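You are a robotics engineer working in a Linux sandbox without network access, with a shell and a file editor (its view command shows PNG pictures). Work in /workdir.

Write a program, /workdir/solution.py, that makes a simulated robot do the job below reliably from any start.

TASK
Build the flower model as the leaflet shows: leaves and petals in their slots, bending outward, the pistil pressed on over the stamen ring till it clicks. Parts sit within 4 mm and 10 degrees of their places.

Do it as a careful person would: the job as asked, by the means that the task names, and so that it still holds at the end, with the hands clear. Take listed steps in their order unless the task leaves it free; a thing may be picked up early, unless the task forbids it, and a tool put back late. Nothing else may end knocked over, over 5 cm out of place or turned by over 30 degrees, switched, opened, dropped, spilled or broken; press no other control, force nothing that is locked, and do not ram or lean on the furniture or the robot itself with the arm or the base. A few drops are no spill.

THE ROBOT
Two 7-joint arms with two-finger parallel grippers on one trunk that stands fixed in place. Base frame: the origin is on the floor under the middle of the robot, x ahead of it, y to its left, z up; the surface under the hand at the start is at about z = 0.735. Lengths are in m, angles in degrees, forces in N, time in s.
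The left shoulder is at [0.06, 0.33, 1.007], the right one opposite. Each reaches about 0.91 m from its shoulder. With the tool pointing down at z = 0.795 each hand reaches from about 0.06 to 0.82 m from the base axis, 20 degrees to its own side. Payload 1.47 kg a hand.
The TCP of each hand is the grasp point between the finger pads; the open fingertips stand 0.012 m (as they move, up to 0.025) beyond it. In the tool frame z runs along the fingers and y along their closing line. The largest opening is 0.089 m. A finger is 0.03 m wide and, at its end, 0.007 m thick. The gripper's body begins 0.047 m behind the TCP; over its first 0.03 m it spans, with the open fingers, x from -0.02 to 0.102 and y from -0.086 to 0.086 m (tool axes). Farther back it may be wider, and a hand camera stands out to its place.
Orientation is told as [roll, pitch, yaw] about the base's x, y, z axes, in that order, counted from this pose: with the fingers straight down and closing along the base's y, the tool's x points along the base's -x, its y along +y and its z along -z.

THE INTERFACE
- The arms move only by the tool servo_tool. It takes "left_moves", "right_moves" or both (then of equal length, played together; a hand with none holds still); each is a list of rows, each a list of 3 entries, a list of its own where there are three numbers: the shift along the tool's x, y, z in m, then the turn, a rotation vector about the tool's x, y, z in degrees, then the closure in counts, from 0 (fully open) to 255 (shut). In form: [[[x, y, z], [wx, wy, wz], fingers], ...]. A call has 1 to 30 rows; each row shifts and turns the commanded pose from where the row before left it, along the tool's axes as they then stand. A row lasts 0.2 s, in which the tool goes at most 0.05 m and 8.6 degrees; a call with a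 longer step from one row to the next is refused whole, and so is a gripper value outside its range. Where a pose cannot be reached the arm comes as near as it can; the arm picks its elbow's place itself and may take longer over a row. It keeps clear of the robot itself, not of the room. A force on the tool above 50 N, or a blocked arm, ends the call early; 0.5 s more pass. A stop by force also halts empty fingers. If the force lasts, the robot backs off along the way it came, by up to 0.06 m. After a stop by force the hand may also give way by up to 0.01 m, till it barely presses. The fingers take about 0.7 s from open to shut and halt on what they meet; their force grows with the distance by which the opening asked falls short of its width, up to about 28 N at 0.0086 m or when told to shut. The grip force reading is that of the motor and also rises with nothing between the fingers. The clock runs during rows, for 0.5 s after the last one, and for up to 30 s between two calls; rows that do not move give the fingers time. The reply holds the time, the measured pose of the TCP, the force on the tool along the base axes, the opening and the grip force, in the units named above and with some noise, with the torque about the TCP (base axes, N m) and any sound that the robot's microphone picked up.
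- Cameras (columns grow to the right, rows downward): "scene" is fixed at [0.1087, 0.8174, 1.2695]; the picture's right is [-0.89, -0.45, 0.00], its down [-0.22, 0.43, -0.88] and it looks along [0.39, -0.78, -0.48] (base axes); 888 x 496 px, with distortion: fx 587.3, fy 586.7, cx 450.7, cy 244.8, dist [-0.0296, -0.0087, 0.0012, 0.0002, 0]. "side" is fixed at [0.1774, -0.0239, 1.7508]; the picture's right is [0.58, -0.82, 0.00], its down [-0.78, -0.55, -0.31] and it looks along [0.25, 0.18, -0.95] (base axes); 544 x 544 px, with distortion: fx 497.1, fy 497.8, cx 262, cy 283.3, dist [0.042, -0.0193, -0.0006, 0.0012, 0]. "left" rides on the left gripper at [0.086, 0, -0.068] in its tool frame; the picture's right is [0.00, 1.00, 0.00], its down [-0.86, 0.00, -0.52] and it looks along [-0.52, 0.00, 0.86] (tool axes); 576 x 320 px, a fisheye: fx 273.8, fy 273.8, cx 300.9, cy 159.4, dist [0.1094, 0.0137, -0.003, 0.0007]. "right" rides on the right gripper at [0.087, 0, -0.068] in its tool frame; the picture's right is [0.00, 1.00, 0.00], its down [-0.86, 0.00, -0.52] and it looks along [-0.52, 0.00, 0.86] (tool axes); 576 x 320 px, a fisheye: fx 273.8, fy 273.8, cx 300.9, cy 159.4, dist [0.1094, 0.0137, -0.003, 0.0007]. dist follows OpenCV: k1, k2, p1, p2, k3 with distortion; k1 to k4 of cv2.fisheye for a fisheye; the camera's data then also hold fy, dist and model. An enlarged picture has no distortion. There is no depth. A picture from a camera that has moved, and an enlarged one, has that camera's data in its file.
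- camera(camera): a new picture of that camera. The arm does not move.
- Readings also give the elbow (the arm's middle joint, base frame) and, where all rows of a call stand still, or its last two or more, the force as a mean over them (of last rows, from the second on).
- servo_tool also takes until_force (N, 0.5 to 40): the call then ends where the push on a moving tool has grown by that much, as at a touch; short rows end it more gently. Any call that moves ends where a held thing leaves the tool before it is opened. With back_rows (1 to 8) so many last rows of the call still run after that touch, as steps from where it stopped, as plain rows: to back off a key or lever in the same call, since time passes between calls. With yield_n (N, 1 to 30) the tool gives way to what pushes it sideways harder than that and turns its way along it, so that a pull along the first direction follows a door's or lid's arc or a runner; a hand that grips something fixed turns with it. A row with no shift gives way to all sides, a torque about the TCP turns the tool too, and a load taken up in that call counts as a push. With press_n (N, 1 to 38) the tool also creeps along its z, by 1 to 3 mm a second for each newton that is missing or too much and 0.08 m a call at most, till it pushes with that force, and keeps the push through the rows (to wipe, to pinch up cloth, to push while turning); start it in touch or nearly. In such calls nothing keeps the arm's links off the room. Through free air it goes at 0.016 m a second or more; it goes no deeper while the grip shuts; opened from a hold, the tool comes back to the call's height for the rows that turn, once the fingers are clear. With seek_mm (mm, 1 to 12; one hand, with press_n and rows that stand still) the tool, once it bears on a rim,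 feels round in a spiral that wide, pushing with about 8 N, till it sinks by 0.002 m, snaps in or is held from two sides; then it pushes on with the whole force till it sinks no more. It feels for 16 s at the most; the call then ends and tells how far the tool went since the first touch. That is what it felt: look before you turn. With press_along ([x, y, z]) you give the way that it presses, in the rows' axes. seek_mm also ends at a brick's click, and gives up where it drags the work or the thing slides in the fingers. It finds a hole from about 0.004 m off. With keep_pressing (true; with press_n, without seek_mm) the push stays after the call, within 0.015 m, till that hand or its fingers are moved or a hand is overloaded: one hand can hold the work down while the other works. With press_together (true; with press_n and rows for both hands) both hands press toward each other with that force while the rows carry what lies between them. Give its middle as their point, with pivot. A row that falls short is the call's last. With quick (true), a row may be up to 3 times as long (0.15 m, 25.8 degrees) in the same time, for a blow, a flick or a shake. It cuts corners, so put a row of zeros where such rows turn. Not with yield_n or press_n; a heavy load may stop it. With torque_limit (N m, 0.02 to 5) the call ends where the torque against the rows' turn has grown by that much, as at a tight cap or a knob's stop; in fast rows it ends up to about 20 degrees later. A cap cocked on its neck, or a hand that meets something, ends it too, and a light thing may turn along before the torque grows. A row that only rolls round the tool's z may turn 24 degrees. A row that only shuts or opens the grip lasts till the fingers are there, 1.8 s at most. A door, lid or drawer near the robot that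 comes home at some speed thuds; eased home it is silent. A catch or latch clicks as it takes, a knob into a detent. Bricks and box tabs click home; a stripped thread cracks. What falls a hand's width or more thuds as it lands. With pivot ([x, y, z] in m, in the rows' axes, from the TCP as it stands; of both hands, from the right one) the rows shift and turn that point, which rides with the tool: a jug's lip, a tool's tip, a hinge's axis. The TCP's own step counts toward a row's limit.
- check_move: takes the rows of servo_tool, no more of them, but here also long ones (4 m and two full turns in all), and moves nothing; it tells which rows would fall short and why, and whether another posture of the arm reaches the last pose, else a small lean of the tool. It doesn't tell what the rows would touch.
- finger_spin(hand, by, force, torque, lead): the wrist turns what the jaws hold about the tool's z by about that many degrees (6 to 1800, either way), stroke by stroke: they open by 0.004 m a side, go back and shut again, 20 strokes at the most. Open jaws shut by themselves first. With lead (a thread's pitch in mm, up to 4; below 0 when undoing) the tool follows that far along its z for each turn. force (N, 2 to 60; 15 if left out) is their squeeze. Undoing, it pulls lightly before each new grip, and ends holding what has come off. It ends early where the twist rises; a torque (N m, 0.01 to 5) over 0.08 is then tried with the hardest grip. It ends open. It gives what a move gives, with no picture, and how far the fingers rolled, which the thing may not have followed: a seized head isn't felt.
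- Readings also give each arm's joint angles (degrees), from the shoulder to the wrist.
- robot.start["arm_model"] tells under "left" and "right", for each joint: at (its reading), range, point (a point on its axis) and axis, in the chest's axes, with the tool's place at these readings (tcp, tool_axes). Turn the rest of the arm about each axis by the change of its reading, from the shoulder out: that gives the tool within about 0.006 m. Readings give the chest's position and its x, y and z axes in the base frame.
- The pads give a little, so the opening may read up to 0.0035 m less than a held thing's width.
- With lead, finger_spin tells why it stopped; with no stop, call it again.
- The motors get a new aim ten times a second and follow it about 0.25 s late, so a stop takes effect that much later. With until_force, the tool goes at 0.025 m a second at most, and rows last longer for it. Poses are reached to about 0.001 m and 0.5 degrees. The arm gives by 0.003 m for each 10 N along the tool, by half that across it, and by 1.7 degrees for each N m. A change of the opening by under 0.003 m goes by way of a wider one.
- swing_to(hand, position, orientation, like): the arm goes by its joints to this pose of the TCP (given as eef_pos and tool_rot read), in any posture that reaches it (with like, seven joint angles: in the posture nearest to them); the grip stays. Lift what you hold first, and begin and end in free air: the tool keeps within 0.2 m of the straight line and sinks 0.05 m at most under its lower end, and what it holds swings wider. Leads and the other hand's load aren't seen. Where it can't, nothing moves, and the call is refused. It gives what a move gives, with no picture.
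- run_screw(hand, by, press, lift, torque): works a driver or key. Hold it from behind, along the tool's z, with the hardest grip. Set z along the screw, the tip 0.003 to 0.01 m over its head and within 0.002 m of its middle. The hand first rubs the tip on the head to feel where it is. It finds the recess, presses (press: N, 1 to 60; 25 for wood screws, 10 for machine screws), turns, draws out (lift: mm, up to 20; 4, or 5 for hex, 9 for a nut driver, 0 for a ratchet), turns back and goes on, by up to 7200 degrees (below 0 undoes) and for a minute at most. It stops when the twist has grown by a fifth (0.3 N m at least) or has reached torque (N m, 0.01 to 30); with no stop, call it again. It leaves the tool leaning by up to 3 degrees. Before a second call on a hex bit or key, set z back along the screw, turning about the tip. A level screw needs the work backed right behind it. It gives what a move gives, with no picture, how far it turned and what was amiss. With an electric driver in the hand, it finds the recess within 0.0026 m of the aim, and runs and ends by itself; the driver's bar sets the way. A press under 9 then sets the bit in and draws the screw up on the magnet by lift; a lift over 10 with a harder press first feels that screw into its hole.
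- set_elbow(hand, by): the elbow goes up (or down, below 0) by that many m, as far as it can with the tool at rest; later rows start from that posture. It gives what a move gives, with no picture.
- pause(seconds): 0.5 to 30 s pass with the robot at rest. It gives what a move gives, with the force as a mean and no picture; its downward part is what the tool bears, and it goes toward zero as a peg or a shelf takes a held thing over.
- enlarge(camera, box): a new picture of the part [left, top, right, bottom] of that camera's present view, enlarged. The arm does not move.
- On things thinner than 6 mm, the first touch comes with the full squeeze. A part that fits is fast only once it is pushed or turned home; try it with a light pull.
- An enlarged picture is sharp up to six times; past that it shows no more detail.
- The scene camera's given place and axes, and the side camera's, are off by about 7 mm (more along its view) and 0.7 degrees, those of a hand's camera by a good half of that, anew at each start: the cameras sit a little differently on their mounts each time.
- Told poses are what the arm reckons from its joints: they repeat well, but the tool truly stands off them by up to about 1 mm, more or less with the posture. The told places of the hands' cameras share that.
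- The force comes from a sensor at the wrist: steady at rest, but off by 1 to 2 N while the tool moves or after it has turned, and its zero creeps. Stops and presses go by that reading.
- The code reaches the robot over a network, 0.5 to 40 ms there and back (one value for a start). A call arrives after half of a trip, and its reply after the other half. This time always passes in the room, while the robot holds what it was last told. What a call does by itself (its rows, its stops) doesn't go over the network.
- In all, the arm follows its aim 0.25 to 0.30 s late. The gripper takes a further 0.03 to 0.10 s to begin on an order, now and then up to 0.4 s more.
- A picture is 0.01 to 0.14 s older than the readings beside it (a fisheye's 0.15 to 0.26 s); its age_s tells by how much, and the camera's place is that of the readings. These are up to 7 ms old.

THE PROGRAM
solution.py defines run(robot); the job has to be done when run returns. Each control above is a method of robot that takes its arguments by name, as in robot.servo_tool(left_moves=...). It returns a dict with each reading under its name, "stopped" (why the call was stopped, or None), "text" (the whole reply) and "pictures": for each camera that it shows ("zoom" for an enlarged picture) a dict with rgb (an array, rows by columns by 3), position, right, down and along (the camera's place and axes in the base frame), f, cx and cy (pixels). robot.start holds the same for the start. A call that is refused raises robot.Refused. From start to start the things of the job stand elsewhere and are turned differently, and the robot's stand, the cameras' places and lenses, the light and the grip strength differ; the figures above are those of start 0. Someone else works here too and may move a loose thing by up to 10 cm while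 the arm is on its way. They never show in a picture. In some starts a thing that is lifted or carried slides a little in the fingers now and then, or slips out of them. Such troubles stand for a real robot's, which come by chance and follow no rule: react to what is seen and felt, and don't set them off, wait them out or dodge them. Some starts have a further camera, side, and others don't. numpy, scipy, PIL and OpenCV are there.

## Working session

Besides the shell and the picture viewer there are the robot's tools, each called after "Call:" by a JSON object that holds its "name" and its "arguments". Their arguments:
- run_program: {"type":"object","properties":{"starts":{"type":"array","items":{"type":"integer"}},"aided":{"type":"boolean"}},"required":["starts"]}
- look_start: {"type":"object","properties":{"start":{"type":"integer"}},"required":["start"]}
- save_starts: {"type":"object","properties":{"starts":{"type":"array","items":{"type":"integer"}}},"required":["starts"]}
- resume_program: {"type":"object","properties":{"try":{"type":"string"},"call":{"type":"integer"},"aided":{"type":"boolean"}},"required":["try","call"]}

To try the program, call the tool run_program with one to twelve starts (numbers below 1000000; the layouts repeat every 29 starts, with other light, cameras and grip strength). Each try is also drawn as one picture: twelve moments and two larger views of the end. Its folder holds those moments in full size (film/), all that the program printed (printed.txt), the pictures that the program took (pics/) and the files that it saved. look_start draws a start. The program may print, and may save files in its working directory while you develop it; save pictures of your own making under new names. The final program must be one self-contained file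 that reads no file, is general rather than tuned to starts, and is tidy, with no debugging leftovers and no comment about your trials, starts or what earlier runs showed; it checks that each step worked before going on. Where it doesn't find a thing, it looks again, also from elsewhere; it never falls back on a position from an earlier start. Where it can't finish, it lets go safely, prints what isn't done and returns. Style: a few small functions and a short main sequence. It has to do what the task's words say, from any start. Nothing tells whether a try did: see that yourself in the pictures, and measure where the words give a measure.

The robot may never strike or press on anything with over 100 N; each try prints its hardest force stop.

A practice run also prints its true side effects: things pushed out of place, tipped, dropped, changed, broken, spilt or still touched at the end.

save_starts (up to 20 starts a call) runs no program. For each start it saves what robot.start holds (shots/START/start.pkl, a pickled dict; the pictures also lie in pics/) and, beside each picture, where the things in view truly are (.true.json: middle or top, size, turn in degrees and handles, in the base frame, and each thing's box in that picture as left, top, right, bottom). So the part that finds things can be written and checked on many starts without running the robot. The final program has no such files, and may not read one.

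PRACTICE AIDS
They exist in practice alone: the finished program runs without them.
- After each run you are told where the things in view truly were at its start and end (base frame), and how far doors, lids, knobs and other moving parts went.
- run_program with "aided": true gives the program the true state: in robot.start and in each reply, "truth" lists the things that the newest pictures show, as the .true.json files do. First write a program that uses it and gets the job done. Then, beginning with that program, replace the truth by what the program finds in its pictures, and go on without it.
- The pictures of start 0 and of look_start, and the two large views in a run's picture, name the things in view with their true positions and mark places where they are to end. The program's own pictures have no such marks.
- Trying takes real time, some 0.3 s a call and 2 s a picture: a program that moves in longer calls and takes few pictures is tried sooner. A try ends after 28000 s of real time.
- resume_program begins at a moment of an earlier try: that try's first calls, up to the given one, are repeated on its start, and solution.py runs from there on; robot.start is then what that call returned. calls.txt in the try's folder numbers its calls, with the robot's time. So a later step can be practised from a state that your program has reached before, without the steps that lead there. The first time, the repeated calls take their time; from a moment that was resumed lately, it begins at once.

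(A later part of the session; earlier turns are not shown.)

```bash
cd /workdir && ls -la . src dev && wc -l src/*.py && cat src/1_shapes.py
```

```text
.:
total 64
drwxr-xr-x  8 agent agent  4096 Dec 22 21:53 .
drwxr-xr-x 22 root  root   4096 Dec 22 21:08 ..
drwxr-xr-x  2 agent agent  4096 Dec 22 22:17 dev
drwxr-xr-x  2 agent agent  4096 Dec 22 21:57 pics
drwxr-xr-x 28 agent agent  4096 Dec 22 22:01 runs
drwxr-xr-x 31 agent agent  4096 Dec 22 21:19 shots
-rw-r--r--  1 agent agent 24383 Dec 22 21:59 solution.py
drwxr-xr-x  2 agent agent  4096 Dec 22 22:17 src
drwxr-xr-x  3 agent agent  4096 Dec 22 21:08 start0
-rw-r--r--  1 agent agent   641 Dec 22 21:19 tools_list.py
-rw-r--r--  1 agent agent   881 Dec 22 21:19 tools_list2.py

dev:
total 15608
drwxr-xr-x 2 agent agent    4096 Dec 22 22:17 .
drwxr-xr-x 8 agent agent    4096 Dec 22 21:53 ..
-rw-r--r-- 1 agent agent    1870 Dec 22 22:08 a.txt
-rw-r--r-- 1 agent agent    1876 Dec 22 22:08 b.txt
-rw-r--r-- 1 agent agent    2966 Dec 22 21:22 base0.py
-rw-r--r-- 1 agent agent     176 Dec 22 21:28 cal0.npy
-rw-r--r-- 1 agent agent    1447 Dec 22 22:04 cal1.py
-rw-r--r-- 1 agent agent    1727 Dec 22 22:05 cal2.py
-rw-r--r-- 1 agent agent    1120 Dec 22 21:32 col.py
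-rw-r--r-- 1 agent agent    1561 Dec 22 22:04 col2.py
-rw-r--r-- 1 agent agent     904 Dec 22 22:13 dbg.py
-rw-r--r-- 1 agent agent     722 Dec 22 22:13 dbg2.py
-rw-r--r-- 1 agent agent    1827 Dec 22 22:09 det1.py
-rw-r--r-- 1 agent agent    1782 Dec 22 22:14 det2.py
-rw-r--r-- 1 agent agent    1093 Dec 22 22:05 fing.py
-rw-r--r-- 1 agent agent    1690 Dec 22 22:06 fing2.py
-rw-r--r-- 1 agent agent    2792 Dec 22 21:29 fit_blade.py
-rw-r--r-- 1 agent agent    2015 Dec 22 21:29 fit_rp.py
-rw-r--r-- 1 agent agent    2564 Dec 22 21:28 fit_stand.py
-rw-r--r-- 1 agent agent    1085 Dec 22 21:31 grip_view.py
-rw-r--r-- 1 agent agent    1445 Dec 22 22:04 load.py
-rw-r--r-- 1 agent agent    1138 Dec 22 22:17 map1.py
-rw-r--r-- 1 agent agent     781 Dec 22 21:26 mont.py
-rw-r--r-- 1 agent agent    4417 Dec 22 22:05 mounts.pkl
-rw-r--r-- 1 agent agent    4417 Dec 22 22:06 mounts2.pkl
-rw-r--r-- 1 agent agent    1367 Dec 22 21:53 rec.py
-rw-r--r-- 1 agent agent 4064162 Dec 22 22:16 scenes.pkl
-rw-r--r-- 1 agent agent 5891889 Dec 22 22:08 scenes_small.pkl
-rw-r--r-- 1 agent agent 5892075 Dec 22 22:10 scenes_tile.pkl
-rw-r--r-- 1 agent agent    4668 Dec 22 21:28 sil.py
-rw-r--r-- 1 agent agent    1352 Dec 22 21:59 t_survey.py

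src:
total 60
drwxr-xr-x 2 agent agent 4096 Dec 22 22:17 .
drwxr-xr-x 8 agent agent 4096 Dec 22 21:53 ..
-rw-r--r-- 1 agent agent 8948 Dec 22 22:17 1_shapes.py
-rw-r--r-- 1 agent agent 7958 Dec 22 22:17 2_vision.py
-rw-r--r-- 1 agent agent 8412 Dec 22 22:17 3_arms.py
-rw-r--r-- 1 agent agent 5885 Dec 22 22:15 4_finding.py
-rw-r--r-- 1 agent agent 9703 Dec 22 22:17 5_planning.py
  216 src/1_shapes.py
  166 src/2_vision.py
  165 src/3_arms.py
  128 src/4_finding.py
  206 src/5_planning.py
  881 total
"""Builds the flower model: two leaves, the stamen ring, the pistil, then five petals.

The hand cameras find each part by fitting its outline. A planner picks a grip that suits both
the part as it lies and its seat; where there is none, the part is first laid down handier.
Poses are 4 x 4 matrices in the base frame. Shapes are in mm, all other lengths in m.
"""
from dataclasses import dataclass, replace
from itertools import product

import cv2
import numpy as np
from numpy.linalg import inv, norm
from scipy import ndimage
from scipy.spatial.distance import cdist
from scipy.spatial.transform import Rotation

TABLE = 0.735
MM = 0.001


class Setback(Exception):
    """A step did not work out: look at the table again and plan anew."""


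# ---------------------------------------------------------------- poses

def pose(place=(0, 0, 0), axes=np.eye(3)):
    matrix = np.eye(4)
    matrix[:3, :3], matrix[:3, 3] = axes, place
    return matrix


def turn(axis, degrees):
    return pose(axes=Rotation.from_euler(axis, degrees, degrees=True).as_matrix())


def raised(frame, height):
    return pose((0, 0, height)) @ frame


def nudge(vector):
    return pose(vector[:3], Rotation.from_rotvec(vector[3:]).as_matrix())


def carry(frame, points):
    return points @ frame[:3, :3].T + frame[:3, 3]


def apart(a, b):
    """Distance and angle (degrees) between two poses."""
    cosine = (np.trace(a[:3, :3].T @ b[:3, :3]) - 1) / 2
    return norm(a[:3, 3] - b[:3, 3]), np.degrees(np.arccos(np.clip(cosine, -1, 1)))


def between(a, b, share):
    spin = Rotation.from_matrix(a[:3, :3].T @ b[:3, :3]).as_rotvec()
    return pose(a[:3, 3] + share * (b - a)[:3, 3],
                a[:3, :3] @ Rotation.from_rotvec(share * spin).as_matrix())


def about(point, rotation):
    return pose(point) @ rotation @ pose(-point)


def unit(vector):
    return np.asarray(vector) / (norm(vector, axis=-1, keepdims=True) + 1e-12)


# ---------------------------------------------------------------- shapes

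class Mesh:
    """Closed tubes, each given as rings of points."""

    def __init__(self, *tubes):
        points, faces, count = [], [], 0
        for tube in tubes:
            caps = tube[[0, -1]].mean(1, keepdims=True) + 0 * tube[:2]
            tube = np.concatenate([caps[:1], tube, caps[1:]])
            here = count + np.arange(tube[..., 0].size).reshape(tube.shape[:2])
            beside = np.roll(here, -1, 1)
            faces.append(np.stack([here[:-1], beside[:-1], beside[1:], here[1:]], -1).reshape(-1, 4))
            points.append(tube.reshape(-1, 3))
            count += here.size
        self.points, self.faces = np.concatenate(points) * MM, np.concatenate(faces)
        self.middle = (self.points.min(0) + self.points.max(0)) / 2
        edges = np.stack([self.faces, np.roll(self.faces, -1, 1)], -1).reshape(-1, 2)
        key = edges.min(1) * count + edges.max(1)
        order = np.argsort(key, kind="stable")
        twins = np.flatnonzero(np.diff(key[order]) == 0)
        self.edges = edges[order[twins]]
        self.edge_faces = np.stack([order[twins], order[twins + 1]], 1) // 4


def lathe(profile, sides):
    """A round tube from rows of (radius, z) or (radius, z, x of the ring's middle)."""
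    angle = np.arange(sides) * 2 * np.pi / sides
    return np.array([np.c_[r * np.cos(angle) + sum(x), r * np.sin(angle), z + 0 * angle]
                     for r, z, *x in profile])


def blade(length, thickness, bend, cup, half_widths):
    """A leaf or petal: its tab stands on the origin and the blade bends toward +x."""
    along = np.linspace(0, 1, len(half_widths))
    chords = np.radians(np.polyval(bend, (along[1:] + along[:-1]) / 2))
    x = np.r_[0, 0, 0, np.cumsum(np.sin(chords)) * length * along[1]][:, None]
    z = np.r_[0, 5, 10, 10 + np.cumsum(np.cos(chords)) * length * along[1]][:, None]
    lean = np.r_[0, 0, np.radians(np.polyval(bend, along))][:, None]
    y = np.outer(np.r_[7, 7, half_widths], np.r_[np.linspace(-1, 1, 9), np.linspace(1, -1, 9)])
    out = np.repeat([0.5, -0.5], 9) * thickness - np.r_[0, 0, np.polyval(cup, along)][:, None] * y ** 2
    return np.stack([x + out * np.cos(lean), y, z - out * np.sin(lean)], -1)


def block(half_x, half_y, y, heights):
    run, side = np.linspace(-1, 1, 12, endpoint=False), np.ones(12)
    rim = np.c_[np.r_[run, side, -run, -side] * half_x, np.r_[-side, run, side, -run] * half_y + y]
    return np.array([np.c_[rim, np.full(48, height)] for height in heights])


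def eight(tube):
    return [carry(turn("z", angle), tube) for angle in range(0, 360, 45)]


PETAL_MESH = Mesh(blade(79.8, 3.5, (10.7, 50.2, -0.8), (-0.007, 0.0018, 0.0094),
                        (7.0, 7.4, 8.9, 12.9, 16.0, 18.2, 20.3, 22.3, 23.9, 25.1, 25.7, 25.6, 24.6,
                         22.3, 18.5, 13.1, 2.2)))
LEAF_MESH = Mesh(blade(96.5, 3.1, (-33.8, 87.6, -6.5), (-0.0071, 0.006, 0.0131),
                       (7.3, 7.5, 9.0, 12.7, 15.6, 17.0, 18.2, 18.8, 18.8, 18.4, 17.2, 15.8, 13.5,
                        11.0, 8.4, 5.2, 2.5)))
PISTIL_MESH = Mesh(lathe([(7, 0), (9.1, 3), (10.2, 6), (10.9, 9), (10.8, 12), (10, 15), (9.1, 18),
                          (7.5, 22), (5.8, 26), (5.7, 32), (5.6, 39), (5.5, 46), (5.4, 53),
                          (7.3, 56), (9.3, 58.5), (9.6, 61), (9.3, 63), (7.3, 65), (1, 66)], 24))
ANTHERS = eight(lathe([(2.7, 29.4, 20), (3.6, 33.2, 20), (3.6, 39.5, 20), (1.7, 43, 20)], 10))
FILAMENTS = eight(lathe([(1.5, 2, 11), (1.5, 7, 16), (1.5, 18, 18), (1.5, 29.4, 20)], 6))
ANTHER_MESH = Mesh(*ANTHERS)
RING_MESH = Mesh(lathe([(12, 0), (12, 6)], 24), *ANTHERS, *FILAMENTS)
BASE_TOP, DISC_TOP, PEG_TOP = 24.5, 118.5, 134
CROWN = lathe([(7.6, z) for z in np.linspace(BASE_TOP, 84, 9)]
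              + [(13, 94), (19, 105.5), (41, 105.5), (42.4, 106.1), (43, 107.5), (43, 112),
                 (43, 116.5), (42.4, 117.9)] + [(r, DISC_TOP) for r in (41, 33, 25, 15, 4)]
              + [(4, 126), (4, PEG_TOP - 1), (3, PEG_TOP)], 48)
CROWN_MESH = Mesh(CROWN)
LABEL_MESH = Mesh(block(28.4, 9.4, -44, (BASE_TOP - 0.05, BASE_TOP)))
FINGER_MESH = Mesh(*(block(14, 0.8, y, np.linspace(0, 10, 6)) for y in (-45.3, 45.3)),
                   *(block(15, 3, y, np.linspace(0, 10.7, 6)) for y in (-49.1, 49.1)))
STAND_MESH = Mesh(CROWN, lathe([(66, 0), (66, 12)] + [(r, BASE_TOP) for r in (66, 55, 40, 25)], 48))


@dataclass(eq=False)
class Kind:
    """A sort of thing: its body, its shapes by colour, its fattest spot, and how it may lie."""
    name: str
    body: Mesh
    looks: dict
    heart: tuple = (0, 0, 0)
    girth: float = 0
    rests: tuple = (np.eye(4),)
    symmetry: int = 1

    @property
    def spins(self):
        return [turn("z", 360 * step / self.symmetry) for step in range(self.symmetry)]


@dataclass(eq=False)
class Thing:
    kind: Kind
    pose: np.ndarray

    @property
    def middle(self):
        return carry(self.pose, self.kind.body.middle)

    @property
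    def points(self):
        return carry(self.pose, self.kind.body.points)


def tipped(*angles):
    return tuple(turn("y", tilt) @ turn("z", roll) for tilt, roll in angles)


FINGERS = Kind("open fingers", FINGER_MESH, {"black": FINGER_MESH})
STAND = Kind("stand", STAND_MESH, {"green": CROWN_MESH, "white": LABEL_MESH}, (0, 0, 0.113), 0.03)
LEAF = Kind("leaf", LEAF_MESH, {"green": LEAF_MESH}, (0.009, 0, 0.057), 0.018,
            tipped((76, 48), (76, -48), (66, 0), (112, 180)))
RING = Kind("stamen ring", RING_MESH, {"orange": ANTHER_MESH}, (0, 0, 0.036), 0.024,
            tipped((0, 0), (77, 22.5)), 8)
PISTIL = Kind("pistil", PISTIL_MESH, {"lime": PISTIL_MESH}, (0, 0, 0.03), 0.02,
              tipped((0, 0), (92, 0)), 8)
PETAL = Kind("petal", PETAL_MESH, {"pink": PETAL_MESH}, (0.014, 0, 0.057), 0.013,
             tipped((66, 0), (115, 180), (76, 55), (76, -55)))


def finger_reach(opening):
    """How far the fingertips stand beyond the TCP: their linkage swings on an arc."""
    return np.sqrt(0.055 ** 2 - (opening / 2 - 0.009) ** 2) - 0.030


def hand_boxes(opening):
    """The +y half of the gripper as boxes (low corner, high corner); the finger's three come first."""
    gap, tip = opening / 2 / MM, finger_reach(opening) / MM
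    return MM * np.array([
        ((-15.5, gap, tip - 40), (15.5, gap + 7, tip)),
        ((-9, gap + 6, tip - 45), (9, gap + 13.5, tip - 8)),
        ((-15, gap, -50), (15, gap + 19, tip - 40)),
        ((-9, gap, -50), (9, gap + 35, tip - 47)),
        ((-7, gap, -85), (7, np.interp(gap, (0, 24, 45), (53, 74, 87)), tip - 56)),
        ((-28, 0, -85), (28, 51, -47)), ((-38, 0, -160), (38, 51, -85)),
        ((-57, 0, -122), (-30, 17, -82)), ((74, 0, -100), (110, 14, -65)),
        ((35, 0, -128), (80, 8, -88)), ((-42, 0, -300), (42, 42, -160))])


def hand_corners(opening, margin=0):
    boxes = hand_boxes(opening) + np.array([[-margin], [margin]])
    half = boxes[:, list(product((0, 1), repeat=3)), (0, 1, 2)]
    return np.concatenate([half, half * (1, -1, 1)])
```

```bash
cd /workdir && cat src/2_vision.py src/3_arms.py
```

```text
# ---------------------------------------------------------------- pictures

# Hue, its spread (degrees) and least strength of each colour, counted from the table's colour.
COLOURS = {"pink": (-40, 22, 0.34), "green": (147, 21, 0.33), "lime": (110, 15, 0.33),
           "orange": (82, 14, 0.42), "blue": (-125, 30, 0.21), "deep blue": (-125, 30, 0.55)}
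# Pale colours: their tint, and how far it may be off.
TINTS = {"white": (-0.11 - 0.11j, 0.14), "paper": (-0.1 - 0.1j, 0.1), "wood": (0.09 + 0.09j, 0.19)}
FAR = np.float32(9)


def sample(image, pixels, order=0, outside=0):
    return ndimage.map_coordinates(image, [pixels[..., 1], pixels[..., 0]], order=order, cval=outside)


class View:
    """An enlarged picture from a hand camera, its colours told relative to the table's."""

    def __init__(self, picture, hand):
        axes = np.column_stack([picture[axis] for axis in ("right", "down", "along")])
        self.told = pose(picture["position"], Rotation.from_matrix(axes).as_matrix())
        self.mount, self.shake = hand.mount, Thing(None, np.eye(4))
        self.focal, self.centre = picture["f"], (picture["cx"], picture["cy"])
        self.light = cv2.GaussianBlur(np.float32(picture["rgb"] / hand.table_colour), (0, 0), 0.7)
        red, green, blue = np.log(self.light + 0.04).transpose(2, 0, 1)
        self.chroma = red - green + 1j * (green - blue)
        self.range = np.full(red.shape, FAR)
        self.fields = {}

    @property
    def pose(self):
        return self.told @ self.mount.pose @ self.shake.pose

    def project(self, points):
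        """Pixels and depths of points."""
        local = carry(inv(self.pose), points)
        depths = np.maximum(local[..., 2], 0.005)
        return local[..., :2] / depths[..., None] * self.focal + self.centre, depths

    def hide(self, hand):
        """Marks what a gripper covers."""
        for pixels, depths in map(self.project, carry(hand.pose, hand_corners(hand.opening, MM))):
            if depths.min() > 0.01:
                cv2.fillConvexPoly(self.range, cv2.convexHull(np.int32(pixels)), 0)

    def mask(self, colour):
        if colour in TINTS:
            tint, spread = TINTS[colour]
            return (self.light[..., 1] > 0.3) & (abs(self.chroma - tint) < spread)
        if colour == "black":
            return self.light.max(2) < 0.4
        hue, spread, least = COLOURS[colour]
        off = np.angle(self.chroma * np.exp(-1j * np.radians(hue)), deg=True)
        return (abs(off) < spread) & (abs(self.chroma) > least)

    def field(self, colour):
        """Distance in pixels to the border of a colour, below zero inside it."""
        if colour not in self.fields:
            mask = cv2.medianBlur(np.uint8(self.mask(colour)), 3)
            inner, outer = (cv2.distanceTransform(m, cv2.DIST_L2, 5) - 0.5 for m in (mask, 1 - mask))
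            signed = np.clip(np.where(mask, -inner, outer), -90, 90)
            self.fields[colour] = cv2.GaussianBlur(signed, (0, 0), 0.8)
        return self.fields[colour]

    def draw(self, mesh, frame):
        """The depth picture of a shape."""
        pixels, depths = self.project(carry(frame, mesh.points))
        quads, depths = np.int32(pixels * 16)[mesh.faces], depths[mesh.faces].mean(1)
        image = np.full_like(self.range, FAR)
        for face in np.argsort(-depths):
            cv2.fillConvexPoly(image, quads[face], depths[face], cv2.LINE_8, 4)
        return image

    def clear_range(self, colour, things):
        """How far each pixel sees before things cover it; things of the colour blind it."""
        clear = self.range
        for thing in things:
            clear = np.minimum(clear, self.draw(thing.kind.body, thing.pose) + 0.012)
            if colour in thing.kind.looks:
                clear[self.draw(thing.kind.looks[colour], thing.pose) < FAR] = 0
        return cv2.erode(clear, np.ones((5, 5)))


class Sighting:
    """One coloured shape of a thing in a view, among other things that may cover it."""

    def __init__(self, view, thing, mesh, colour, others):
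        self.view, self.thing, self.mesh, self.field = view, thing, mesh, view.field(colour)
        self.matched = self.expected = 0
        others = [other for other in others if other is not thing]
        self.range = view.clear_range(colour, others)
        if mesh is LABEL_MESH:
            self.range = np.minimum(self.range, view.draw(CROWN_MESH, thing.pose))

    def overlap(self):
        """The shape's visible pixels that have its colour, less those that have not."""
        return -np.sign(self.field[self.view.draw(self.mesh, self.thing.pose) < self.range]).sum()

    def outline(self):
        """The visible rim: its points, their outward normals in the picture, and their weights."""
        mesh, points = self.mesh, carry(self.thing.pose, self.mesh.points)
        pixels, depths = self.view.project(points)
        quads = pixels[mesh.faces]
        a, b = quads[:, 2] - quads[:, 0], quads[:, 3] - quads[:, 1]
        facing = np.sign(a[:, 0] * b[:, 1] - a[:, 1] * b[:, 0])[mesh.edge_faces]
        rim = facing.prod(1) < 0
        edges = mesh.edges[rim]
        run = pixels[edges[:, 1]] - pixels[edges[:, 0]]
        normals = unit(run[:, ::-1] * (1, -1)) * facing[rim, :1]
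        beside = pixels[edges].mean(1) + 2 * normals
        keep = ((sample(self.view.draw(mesh, self.thing.pose), beside) == FAR)
                & (sample(self.range, beside) > depths[edges].mean(1)))
        return points[edges[keep]].mean(1), normals[keep], np.minimum(norm(run[keep], axis=1), 15) / 10

    def misfit(self, reach):
        """Distances from the rim to the colour's border, their weights, and their slopes."""
        view = self.view
        points, normals, weights = self.outline()
        pixels, depths = view.project(points)
        inner, gaps, outer = (sample(self.field, pixels + k * normals, 1, 99) for k in (-1, 0, 1))
        agrees = (outer - inner > 0.8) & (outer < 99)
        close = abs(gaps) < 0.8 + 0.7 * MM * view.focal / depths
        self.matched, self.expected = weights @ (agrees & close), weights.sum()

        def slopes(about):
            axes = about[:3, None, :3].T
            moves = np.r_[axes + 0 * points, np.cross(axes, points - about[:3, 3])]
            return ((view.project(points + 1e-5 * moves)[0] - pixels) * normals).sum(2).T / 1e-5

        by_camera = -slopes(view.pose)
        return (gaps, weights * agrees / (1 + (gaps / reach) ** 2) ** 2,
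                {self.thing: slopes(self.thing.pose), view.mount: by_camera, view.shake: by_camera})


def sight(thing, views, others=()):
    return [Sighting(view, thing, mesh, colour, others)
            for view in views for colour, mesh in thing.kind.looks.items()]


def slack(shift, degrees):
    """How far a pose may be off along and about its own axes."""
    return np.r_[np.ones(3) * shift, np.ones(3) * np.radians(degrees)]


def fit(sightings, free, reach=25):
    """Moves the poses in `free` (thing: slack) till the rims lie on their colours' borders."""
    scale = np.concatenate(list(free.values()))
    total = np.zeros(len(scale))
    for near in np.r_[np.geomspace(reach, 2.5, 10), 2.5, 2.5]:
        trust = 1 + near ** 2 / 8
        normal, pull = np.eye(len(scale)) * trust, total.copy()
        for seen in sightings:
            gaps, weights, slopes = seen.misfit(near)
            rows = np.hstack([slopes.get(thing, np.zeros((len(gaps), 6))) for thing in free]) * scale
            normal += rows.T @ (rows * weights[:, None])
            pull += rows.T @ (weights * gaps)
        step = -np.linalg.solve(normal, pull)
        total += step
        for thing, move in zip(free, (step * scale).reshape(-1, 6)):
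            thing.pose = thing.pose @ nudge(move)


def match(sightings):
    """The share of the rims that the last fit found where it expected them."""
    return sum(s.matched for s in sightings) / max(sum(s.expected for s in sightings), 12)
# ---------------------------------------------------------------- arms

UPPER_ARM = np.array([0.0525, 0, 0.293])
FOREARM = np.array([-0.0775, 0, 0.3425])
WRIST = np.array([-0.076, 0, 0.247])
CAMERA = pose((0.086, 0, -0.068)) @ turn("y", -31) @ turn("z", 90)
WIDEST = 0.0888
CRUISE = TABLE + 0.31


def spins(axis, angles):
    return Rotation.from_rotvec(np.outer(angles, np.eye(3)[axis])).as_matrix()


class Hand:
    """One arm with its gripper and camera. Both hands share one dict of readings."""

    def __init__(self, robot, name, readings):
        self.robot, self.name, self.readings = robot, name, readings
        self.side = 1 if name == "left" else -1
        model = robot.start["arm_model"][name]
        self.shoulder = np.add(model["point"][0], robot.start["chest position"])
        self.limits = np.array(model["range"])
        self.mount = Thing(None, np.eye(4))
        self.table_colour = np.median(robot.start["pictures"][name]["rgb"][:120, 150:430], (0, 1))
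        self.closure = 0

    @property
    def pose(self):
        lean = turn("xyz", self.readings[self.name + "_tool_rot"])
        return pose(self.readings[self.name + "_eef_pos"]) @ lean @ turn("y", 180)

    @property
    def opening(self):
        return self.readings[self.name + "_gripper_width"]

    def stretch(self, poses):
        """How far from the shoulder tool poses put the wrist, at the least."""
        along = poses[..., :3, 2]
        arm = poses[..., :3, 3] - WRIST[2] * along - self.shoulder
        return np.hypot((arm * along).sum(-1), norm(np.cross(arm, along), axis=-1) + WRIST[0])

    def strain(self, poses):
        """A quick measure of how awkward tool poses are; infinite where out of reach."""
        along, stretch = poses[..., :3, 2], self.stretch(poses)
        back = poses[..., :3, 3] - WRIST[2] * along
        across = -self.side * np.where(self.side * along[..., 1] > 0, back[..., 1], poses[..., 1, 3])
        cost = (1 + along[..., 2] + 20 * np.maximum(stretch - 0.59, 0)
                + 8 * np.maximum(0.3 - stretch, 0) + 8 * np.maximum(across - 0.08, 0))
        return np.where((stretch < 0.642) & (across < 0.2) & (back[..., 0] > 0.16), cost, np.inf)

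    def postures(self, target):
        """Joint angles, elbows and wrists of the postures that reach a tool pose."""
        q7 = np.radians(np.arange(-168, 169, 4.0)).repeat(4)
        wrist_flip, shoulder_flip = np.arange(len(q7)) % 2, np.arange(len(q7)) // 2 % 2
        link6 = target[:3, :3] @ spins(2, np.pi - q7)
        wrist = target[:3, 3] - link6 @ WRIST
        span = np.einsum("nji,nj->ni", link6, wrist - self.shoulder)
        upper, fore = norm(UPPER_ARM), norm(FOREARM)
        bend = ((span ** 2).sum(1) - upper ** 2 - fore ** 2) / (2 * upper * fore)
        q4 = np.arccos(UPPER_ARM @ FOREARM / upper / fore) + np.arccos(np.clip(bend, -1, 1))
        arm = spins(1, -q4) @ UPPER_ARM + FOREARM
        sine = -span[:, 1] / arm[:, 0]
        q5 = np.arctan2(sine, (1 - 2 * wrist_flip) * np.sqrt(np.maximum(1 - sine ** 2, 0)))
        q6 = np.arctan2(arm[:, 0] * np.cos(q5), arm[:, 2]) - np.arctan2(span[:, 0], span[:, 2])
        link3 = link6 @ spins(1, -q6) @ spins(2, -q5) @ spins(1, -q4)
        q1 = np.arctan2(link3[:, 1, 2], link3[:, 0, 2]) + np.pi * shoulder_flip
        q2 = np.arccos(np.clip(link3[:, 2, 2], -1, 1)) * (1 - 2 * shoulder_flip)
        q3 = np.arctan2(link3[:, 2, 1], -link3[:, 2, 0]) + np.pi * shoulder_flip
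        joints = np.degrees(np.c_[q1, q2, q3, q4, q5, q6, q7])
        joints[:, ::2] *= -self.side
        real = (abs(bend) < 1) & (abs(sine) < 1)
        return (joints[real] + 180) % 360 - 180, self.shoulder + link3[real] @ UPPER_ARM, wrist[real]

    def posture(self, target):
        """The best posture for a tool pose (elbow up, wrist off the table): cost, joints, forearm."""
        joints, elbow, wrist = self.postures(target)
        if not len(joints):
            return np.inf, None, None
        room = np.minimum(joints - self.limits[:, 0], self.limits[:, 1] - joints).min(1)
        sideways = unit(np.cross(wrist - self.shoulder, elbow - self.shoulder))
        upright = unit(np.cross(wrist - self.shoulder, (0, 0, 1)))
        height = wrist[:, 2] - TABLE
        cost = (1 - (sideways * upright).sum(1) + np.maximum(25 - room, 0) / 15
                + ((joints[:, [0, 2, 4]] / (250, 200, 250)) ** 2).sum(1)
                + 20 * np.maximum(0.14 - height, 0))
        cost[(room < 6) | (height < 0.095) | (elbow[:, 2] < TABLE + 0.2)] = np.inf
        best = cost.argmin()
        return cost[best], joints[best], np.linspace(wrist[best], elbow[best], 8)

    def gate(self, tool):
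        """The pose in free air from which the hand goes down to a tool pose."""
        high = raised(tool, max(CRUISE - tool[2, 3], 0))
        inward = unit((self.shoulder - high[:3, 3] + WRIST[2] * high[:3, 2]) * (1, 1, 0))
        pulls = np.arange(0, 0.12, 0.02)
        gates = np.array([pose(pull * inward) @ high for pull in pulls])
        return gates[np.argmin(np.maximum(self.stretch(gates), 0.625) + 0.01 * pulls)]

    def call(self, control, **arguments):
        try:
            reply = getattr(self.robot, control)(**arguments)
        except self.robot.Refused as refusal:
            raise Setback(f"{control} was refused: {refusal}") from None
        self.readings.update(reply)
        return reply

    def servo(self, rows, **options):
        return self.call("servo_tool", **{self.name + "_moves": rows}, **options)

    def still(self, count):
        return [[[0, 0, 0], [0, 0, 0], self.closure]] * count

    def grip(self, opening):
        self.closure = int(np.clip(round(255 * (1 - opening / WIDEST)), 0, 255))
        self.servo(self.still(2))

    def slide(self, target, step, **options):
        """Goes straight toward a pose, easing in and out, by at most `step` a row."""
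        start = self.pose
        distance, angle = apart(start, target)
        count = int(np.clip(np.ceil(1.5 * max(distance / step, angle / 8)), 1, 28))
        shares = np.linspace(0, 1, count + 1)
        path = [between(start, target, share) for share in shares ** 2 * (3 - 2 * shares)]
        moves = [inv(a) @ b for a, b in zip(path, path[1:])]
        rows = [[move[:3, 3].tolist(), Rotation.from_matrix(move[:3, :3]).as_rotvec(True).tolist(),
                 self.closure] for move in moves]
        return self.servo(rows + self.still(2), **options)

    def move(self, target, step=0.03, **options):
        self.arrive(self.slide(target, step, **options), target)

    def swing(self, target, like=None):
        """Goes by the joints to a pose in free air, in the posture that suits the pose `like`."""
        _, joints, _ = self.posture(target if like is None else like)
        if joints is None:
            raise Setback("a pose is out of reach")
        lean = Rotation.from_matrix((target @ turn("y", 180))[:3, :3]).as_euler("xyz", degrees=True)
        self.arrive(self.call("swing_to", hand=self.name, position=target[:3, 3].tolist(),
                              orientation=lean.tolist(), like=joints.tolist()), target)

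    def arrive(self, reply, target):
        distance, angle = apart(self.pose, target)
        if reply["stopped"] or distance > 0.008 or angle > 4:
            raise Setback(reply["stopped"] or "the arm fell short of a pose")

    def viewpoint(self, eye, target, top):
        """The tool pose that puts the camera at `eye`, facing `target`, its top toward `top`."""
        along = unit(np.subtract(target, eye))
        right = unit(np.cross(along, top))
        camera = pose(eye, np.column_stack([right, np.cross(along, right), along]))
        return camera @ inv(CAMERA)

    def zoom_box(self, target, radius):
        """The part of the fisheye picture that shows a ball."""
        lens = self.robot.start["pictures"][self.name]
        camera = self.pose @ CAMERA
        square = carry(inv(camera), target) + radius * np.array([(1, 0, 0), (-1, 0, 0), (0, 1, 0), (0, -1, 0)])
        angle = np.arctan2(norm(square[:, :2], axis=1), square[:, 2])[:, None]
        pixels = unit(square[:, :2]) * lens["f"] * angle * (1 + lens["dist"][0] * angle ** 2)
        pixels += (lens["cx"], lens["cy"])
        size = np.array(lens["rgb"].shape[1::-1])
        low = np.clip(pixels.min(0), 0, size - 40)
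        return np.r_[low, np.clip(pixels.max(0), low + 40, size)].astype(int).tolist()
```

```bash
cd /workdir && cat src/4_finding.py src/5_planning.py
```

```text
# ---------------------------------------------------------------- finding things

ON_TABLE = slack((0.01, 0.01, 0.0003), (0.01, 0.01, 8))
LOOSE = slack(0.01, 15)


def grid(step, heights):
    """Points over the work area, indexed by x, y and height."""
    axes = np.arange(0.2, 1.05, step), np.arange(-0.72, 0.72, step), TABLE + np.array(heights)
    return np.stack(np.meshgrid(*axes, indexing="ij"), -1)


def spots(kind, views, known):
    """Places that show a kind's colour where no known thing is, the likeliest first."""
    def support(points):
        total = count = 0
        for view, clear, share in zip(views, ranges, shares):
            pixels, depths = view.project(points)
            seen = sample(clear, pixels) > depths
            total, count = total + seen * np.sqrt(sample(share, pixels)), count + seen
        return total / np.maximum(count, 1.4)

    colour = next(iter(kind.looks))
    ranges = [view.clear_range(None, known) for view in views]
    shares = [cv2.GaussianBlur(np.float32((view.field(colour) < 0) & (view.clear_range(colour, known) > 0)),
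                               (0, 0), kind.girth * view.focal / (view.pose[2, 3] - TABLE))
              for view in views]
    points = grid(0.008, [kind.heart[2]] if kind is STAND else np.arange(0.015, 0.2, 0.02)).reshape(-1, 3)
    around = np.mgrid[-8:9, -8:9, -4:16].reshape(3, -1).T * 0.002 * (1, 1, kind is not STAND)
    score = support(points) * (1 - 2 * (points[:, 2] - TABLE)) * (1 - points[:, 1] ** 2)
    while score.max() > 0.08:
        near = points[score.argmax()] + around
        score[norm(points - points[score.argmax()], axis=1) < 0.045] = 0
        yield near[np.argmax(support(near) * (1 - 0.2 * near[:, 2]))]


def recognise(kind, spot, views, known):
    """The best fit of a kind of thing at a spot, and its match."""
    def posed(frame):
        return pose(spot) @ frame @ pose(-np.array(kind.heart))

    def overlap(guess):
        thing.pose = guess
        return sum(seen.overlap() for seen in sightings)

    def refined(guess):
        thing.pose = guess
        fit(sightings, {thing: ON_TABLE if kind is STAND else LOOSE}, views[0].focal / 60)
        return match(sightings), thing.pose

    thing = Thing(kind, posed(np.eye(4)))
    sightings = sight(thing, views, known)
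    guesses = [posed(turn("z", yaw) @ rest) for rest in kind.rests for yaw in range(0, 360, 20)]
    best = (0, thing.pose)
    for tried, guess in enumerate(sorted(guesses, key=overlap, reverse=True)[:16]):
        best = max(best, refined(guess), key=lambda result: result[0])
        if best[0] > 0.96 - 0.01 * tried:
            break
    return settled(Thing(kind, best[1])), best[0]


def settled(thing):
    """The anthers look the same either way up: the hub is the low end, if there is room for it."""
    if thing.kind is not RING:
        return thing
    twin = Thing(RING, thing.pose @ pose(2 * np.array(RING.heart)) @ turn("x", 180))
    return min(thing, twin, key=lambda ring: (ring.points[:, 2].min() < TABLE - 0.008, ring.middle[2]))


def find(kind, views, known):
    """One more thing of a kind, or None."""
    best, best_match = None, 0.6
    for _, spot in zip(range(5), spots(kind, views, known)):
        showing = [view for view in views if sample(view.range, view.project(spot[None])[0])]
        thing, quality = recognise(kind, spot, showing or views, known)
        if quality > best_match:
            best, best_match = thing, quality
        if best_match > 0.72:
            break
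    return best


def filled(mask, least, outline=cv2.convexHull):
    """The large patches of a mask, each filled out to its outline."""
    image = np.zeros(mask.shape, np.uint8)
    mask = np.uint8(ndimage.binary_opening(mask, iterations=2))
    for rim in cv2.findContours(mask, cv2.RETR_EXTERNAL, cv2.CHAIN_APPROX_SIMPLE)[0]:
        if cv2.contourArea(rim) > least:
            cv2.fillConvexPoly(image, np.int32(np.round(outline(rim))), 1)
    return image > 0


def votes(views, points, colour):
    """For each view: 1 where points show a colour, -1 where not, 0 where a hand or part covers them."""
    def image(view):
        parts = np.any([view.mask(name) for name in ("pink", "green", "lime", "orange")], 0)
        return np.where(view.mask(colour), 1, parts - 1) * (view.range > 0)

    return np.array([sample(image(view), view.project(points)[0]) for view in views])


def leaflet_points(top, paper):
    """The leaflet as a slope that rises from the front edge of the paper seen on the table."""
    front = paper.argmax(0)
    edge = paper.any(0) & (abs(np.roll(front, 3) - np.roll(front, -3)) < 4)
    rise = np.arange(0, 0.3, 0.007)[:, None, None] * (0.45, 0, 0.89)
    return (top[front[edge], edge][::2] + rise).reshape(-1, 3)


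def clutter(views):
    """Points on the boards, their sockets, the shirts and the leaflet; and roomy spots of table."""
    def show(points, colour):
        cast = votes(views, points, colour)
        return (cast.min(0) >= 0) & (cast.max(0) > 0)

    top, board, socket, shirt = np.moveaxis(grid(0.003, (0, 0.008, 0.02, 0.045)), 2, 0)
    shirts = ndimage.binary_dilation(filled(show(shirt, "deep blue"), 300), iterations=5)
    boards = filled(show(board, "blue") & ~shirts, 900, lambda rim: cv2.boxPoints(cv2.minAreaRect(rim)))
    sockets = ndimage.binary_erosion(boards, iterations=3) & show(socket, "wood")
    behind = (top[..., 0] > 0.6) & (abs(top[..., 1]) < 0.5) & ~boards
    table = filled(show(top, "wood"), 5000)
    paper = behind & table & (votes(views, top, "paper").max(0) > 0)
    paper = filled(ndimage.binary_closing(paper), 2000)
    room = ndimage.distance_transform_edt(np.pad(table & ~(boards | shirts | paper), 1))[1:-1, 1:-1]
    return (np.r_[board[boards], socket[sockets], shirt[shirts][::3], leaflet_points(top, paper)],
            top[::7, ::7][room[::7, ::7] * 0.003 > 0.078])


# ---------------------------------------------------------------- planning

@dataclass(eq=False)
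class Seat:
    """Where a part belongs on the stand, in which step of the leaflet, and how deep it goes in."""
    step: int
    kind: Kind
    pose: np.ndarray
    depth: float


def slots(step, kind, radius, top, angles):
    return [Seat(step, kind, turn("z", angle) @ pose((radius * MM, 0, (top - 12) * MM)), 0.012)
            for angle in angles]


SEATS = (slots(2, LEAF, 50, BASE_TOP, (0, 180))
         + [Seat(3, RING, pose((0, 0, DISC_TOP * MM)), 0.0155),
            Seat(4, PISTIL, pose((0, 0, (DISC_TOP + 6) * MM)), 0.0095)]
         + slots(5, PETAL, 33, DISC_TOP, (90, 162, 234)) + slots(6, PETAL, 33, DISC_TOP, (306, 18)))


class Pinch:
    """A line along which a part is pinched, with the tool poses in the part's frame that do so."""

    def __init__(self, contact, width, cost=0, flat=False):
        self.contact, self.width, self.flat = contact, width, flat
        ways = list(product(range(-175, 180, 10), (0, 180), (-0.009, 0, 0.009), (0.006, 0.011)))
        self.holds = np.array([contact @ turn("zxy", (flip, 180, lean))
                               @ pose((offset, 0, depth - finger_reach(width)))
                               for lean, flip, offset, depth in ways])
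        self.costs = cost + np.array([30 * abs(offset) + 100 * (0.011 - depth)
                                      for _, _, offset, depth in ways])

    def squeezed(self, frame):
        """The part's pose once the fingers have shut: pinched flat, a blade stands up on its edge."""
        line = frame @ self.contact
        rise = np.arcsin(line[2, 1]) * unit(np.cross((0, 0, 1), line[:3, 1])) * self.flat
        return about(line[:3, 3], nudge(np.r_[0, 0, 0, rise])) @ frame

    def fits(self, frame):
        return abs((frame @ self.contact)[2, 1]) < (0.88 if self.flat else 0.5)


PINCHES = {
    LEAF: [Pinch(pose((0.013, 0, 0.061)) @ turn("zy", (90, 31)), 0.008, flat=True),
           Pinch(pose((0.0075, 0, 0.058)), 0.037)],
    PETAL: [Pinch(pose((0.0125, 0, 0.061)), 0.051),
            Pinch(pose((0.015, 0, 0.060)) @ turn("zy", (90, 36)), 0.008, 1, flat=True)],
    RING: [Pinch(pose((0, 0, 0.036)) @ turn("z", 22.5), 0.044)],
    PISTIL: [Pinch(pose((0, 0, 0.0605)), 0.019)],
    STAND: [Pinch(pose((0, 0, 0.1325)) @ turn("z", angle), 0.008) for angle in range(0, 180, 30)]}
REGRASP = 2


def standoff(tool):
    return tool @ pose((0, 0, -0.055))


class Obstacles:
    """Points that a hand has to keep clear of."""

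    def __init__(self, points):
        self.points = np.float32(points)

    def gap(self, tool, *openings):
        """The least clearance of the gripper; its body has to keep farther off than its fingers."""
        x, y, z = np.float32(tool[:3, :3].T) @ (self.points - np.float32(tool[:3, 3])).T
        near = (z < 0.035) & (abs(y) < 0.1) & (abs(x - 0.025) < 0.1)
        local = np.array([x[near], abs(y[near]), z[near]])
        boxes = np.float32([hand_boxes(opening) for opening in openings])[..., None]
        gaps = np.maximum(boxes[:, :, 0] - local, local - boxes[:, :, 1]).max(2).min(2, initial=0.02)
        return min(gaps[:, :3].min(), gaps[:, 3:].min() - 0.005)

    def cost(self, hand, tool, *openings):
        """How tight and awkward it is to go down to a tool pose and to come back."""
        gate, back, lifted = hand.gate(tool), standoff(tool), raised(tool, 0.04)
        way = [tool, between(tool, back, 0.4), back, between(tool, lifted, 0.4), lifted,
               *(between(low, gate, share) for low in (back, lifted) for share in (0.2, 0.45))]
        gap = 0.004
        for frame in way:
            gap = min(gap, self.gap(frame, *openings))
            if gap < -0.001:
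                return np.inf
        cost, _, forearm = hand.posture(tool)
        if cost == np.inf or hand.stretch(gate) > 0.64 or cdist(forearm, self.points[::3]).min() < 0.075:
            return np.inf
        return cost + (0.004 - gap) ** 2 / 0.003 ** 2


def ease(hand, tools, width):
    """The quick cost of tool poses; infinite where the gripper would touch the table."""
    cost = np.full(tools.shape[:-2], np.inf)
    down = tools[..., 2, 2] < -0.35
    tools = tools[down]
    lowest = (tools[:, 2, :3] @ hand_corners(width + 0.006).reshape(-1, 3).T).min(1) + tools[:, 2, 3]
    cost[down] = np.where(lowest > TABLE + MM, hand.strain(tools), np.inf)
    return cost


def cheapest(options, check, most=500):
    """The best of (quick cost, ...) options, where `check` gives the rest of the cost and a result."""
    best, result = np.inf, None
    for quick, *option in sorted(options, key=lambda option: option[0])[:most]:
        if quick >= best - 0.2:
            break
        rest, outcome = check(*option)
        if quick + rest < best:
            best, result = quick + rest, outcome
    return result


def seating_costs(hand, pinch, goals, obstacles):
    """For each hold of a pinch, the cost of bringing the part to the best of its goal poses."""
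    tools = np.array(goals)[:, None] @ pinch.holds
    quick = ease(hand, tools, pinch.width)
    costs = np.full(len(pinch.holds), np.inf)
    for hold in np.flatnonzero(quick.min(0) < np.inf):
        for goal in np.argsort(quick[:, hold])[:3]:
            if quick[goal, hold] < costs[hold] - 0.3:
                rest = obstacles.cost(hand, tools[goal, hold], pinch.width + 0.002)
                costs[hold] = min(costs[hold], quick[goal, hold] + rest)
    return costs


def lying_poses(kind, pinch, places):
    """The poses in which a pinched part can be laid down at the given places."""
    frames = [pinch.squeezed(rest) for rest in kind.rests if pinch.fits(rest)]
    frames = [pose(-carry(frame, kind.body.middle)) @ frame for frame in frames]
    frames = [raised(frame, -carry(frame, kind.body.points)[:, 2].min()) for frame in frames]
    return np.array([pose(place) @ turn("z", yaw) @ frame
                     for place, yaw, frame in product(places, range(0, 360, 30), frames)])


def straddle(part, tool, width, margin):
    """The tool centred on what of the part will lie between its pads, and the opening for that."""
    x, y, z = carry(inv(tool), part.points).T
    y = y[(abs(x) < 0.019) & (z < finger_reach(width) + 0.004)]
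    return tool @ pose((0, (y.max() + y.min()) / 2, 0)), min(max(np.ptp(y), width) + 2 * margin, 0.085)


@dataclass
class Grasp:
    """How to pick a part up. `hold` is the tool's pose in the part's frame once it is held."""
    hand: Hand
    part: Thing
    pinch: Pinch
    hold: np.ndarray
    tool: np.ndarray
    opening: float
    direct: bool


class Planner:
    """Chooses the grasp for the next part of a kind, and where to lay it if it needs a new grip."""

    def __init__(self, bench, kind, goals):
        self.bench, self.kind = bench, kind
        obstacles, places = bench.obstacles(bench.loose(kind)), bench.free_places()
        self.seating, self.lying, self.onward, self.detour = {}, {}, {}, {}
        for pinch in PINCHES[kind]:
            lying = self.lying[pinch] = lying_poses(kind, pinch, places)
            reach = {hand: ease(hand, lying[:, None] @ pinch.holds, pinch.width) for hand in bench.hands}
            for hand in bench.hands:
                self.seating[hand, pinch] = seating_costs(hand, pinch, goals, obstacles)
            onward = [(reach[hand] + pinch.costs + self.seating[hand, pinch]).min(1) for hand in reach]
            self.onward[pinch] = np.minimum(np.min(onward, 0), 20)
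            for hand in bench.hands:
                self.detour[hand, pinch] = REGRASP + (reach[hand] + self.onward[pinch][:, None]).min(0)

    def options(self, part):
        for pinch, spin, skew in product(PINCHES[self.kind], self.kind.spins, (0, 20, -20, 40, -40)):
            if not pinch.fits(part.pose @ spin):
                continue
            frame = pinch.squeezed(part.pose @ spin)
            frame = about((frame @ pinch.contact)[:3, 3], turn("z", skew)) @ frame
            for hand in self.bench.hands:
                direct = self.seating[hand, pinch] + (np.inf if skew else 0)
                detour = self.detour[hand, pinch] + (skew / 25) ** 2
                costs = pinch.costs + ease(hand, frame @ pinch.holds, pinch.width) + np.minimum(direct, detour)
                for index in np.flatnonzero(costs < np.inf):
                    hold = pinch.holds[index]
                    yield costs[index], Grasp(hand, part, pinch, hold, frame @ hold, 0,
                                              direct[index] < detour[index])

    def grasp(self):
        def check(grasp):
            width, best = grasp.pinch.width, (np.inf, None)
            for margin, penalty in ((0.007, 0), (0.0035, 0.6)):
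                tool, opening = straddle(grasp.part, grasp.tool, width, margin)
                cost = penalty + obstacles[grasp.part].cost(grasp.hand, tool, width, opening)
                if cost < best[0]:
                    best = cost + self.bench.doubt(tool), replace(grasp, tool=tool, opening=opening)
            return best

        obstacles = {part: self.bench.obstacles([part]) for part in self.bench.loose(self.kind)}
        return cheapest([option for part in obstacles for option in self.options(part)], check, 4000)

    def place(self, grasp):
        """The tool pose that lays a held part down where it is best taken up again."""
        tools = self.lying[grasp.pinch] @ grasp.hold
        costs = ease(grasp.hand, raised(tools, 0.002), grasp.pinch.width) + self.onward[grasp.pinch]
        obstacles = self.bench.obstacles([grasp.part])
        return cheapest(zip(costs, tools), lambda tool: (obstacles.cost(grasp.hand, tool, 0.065), tool))
```

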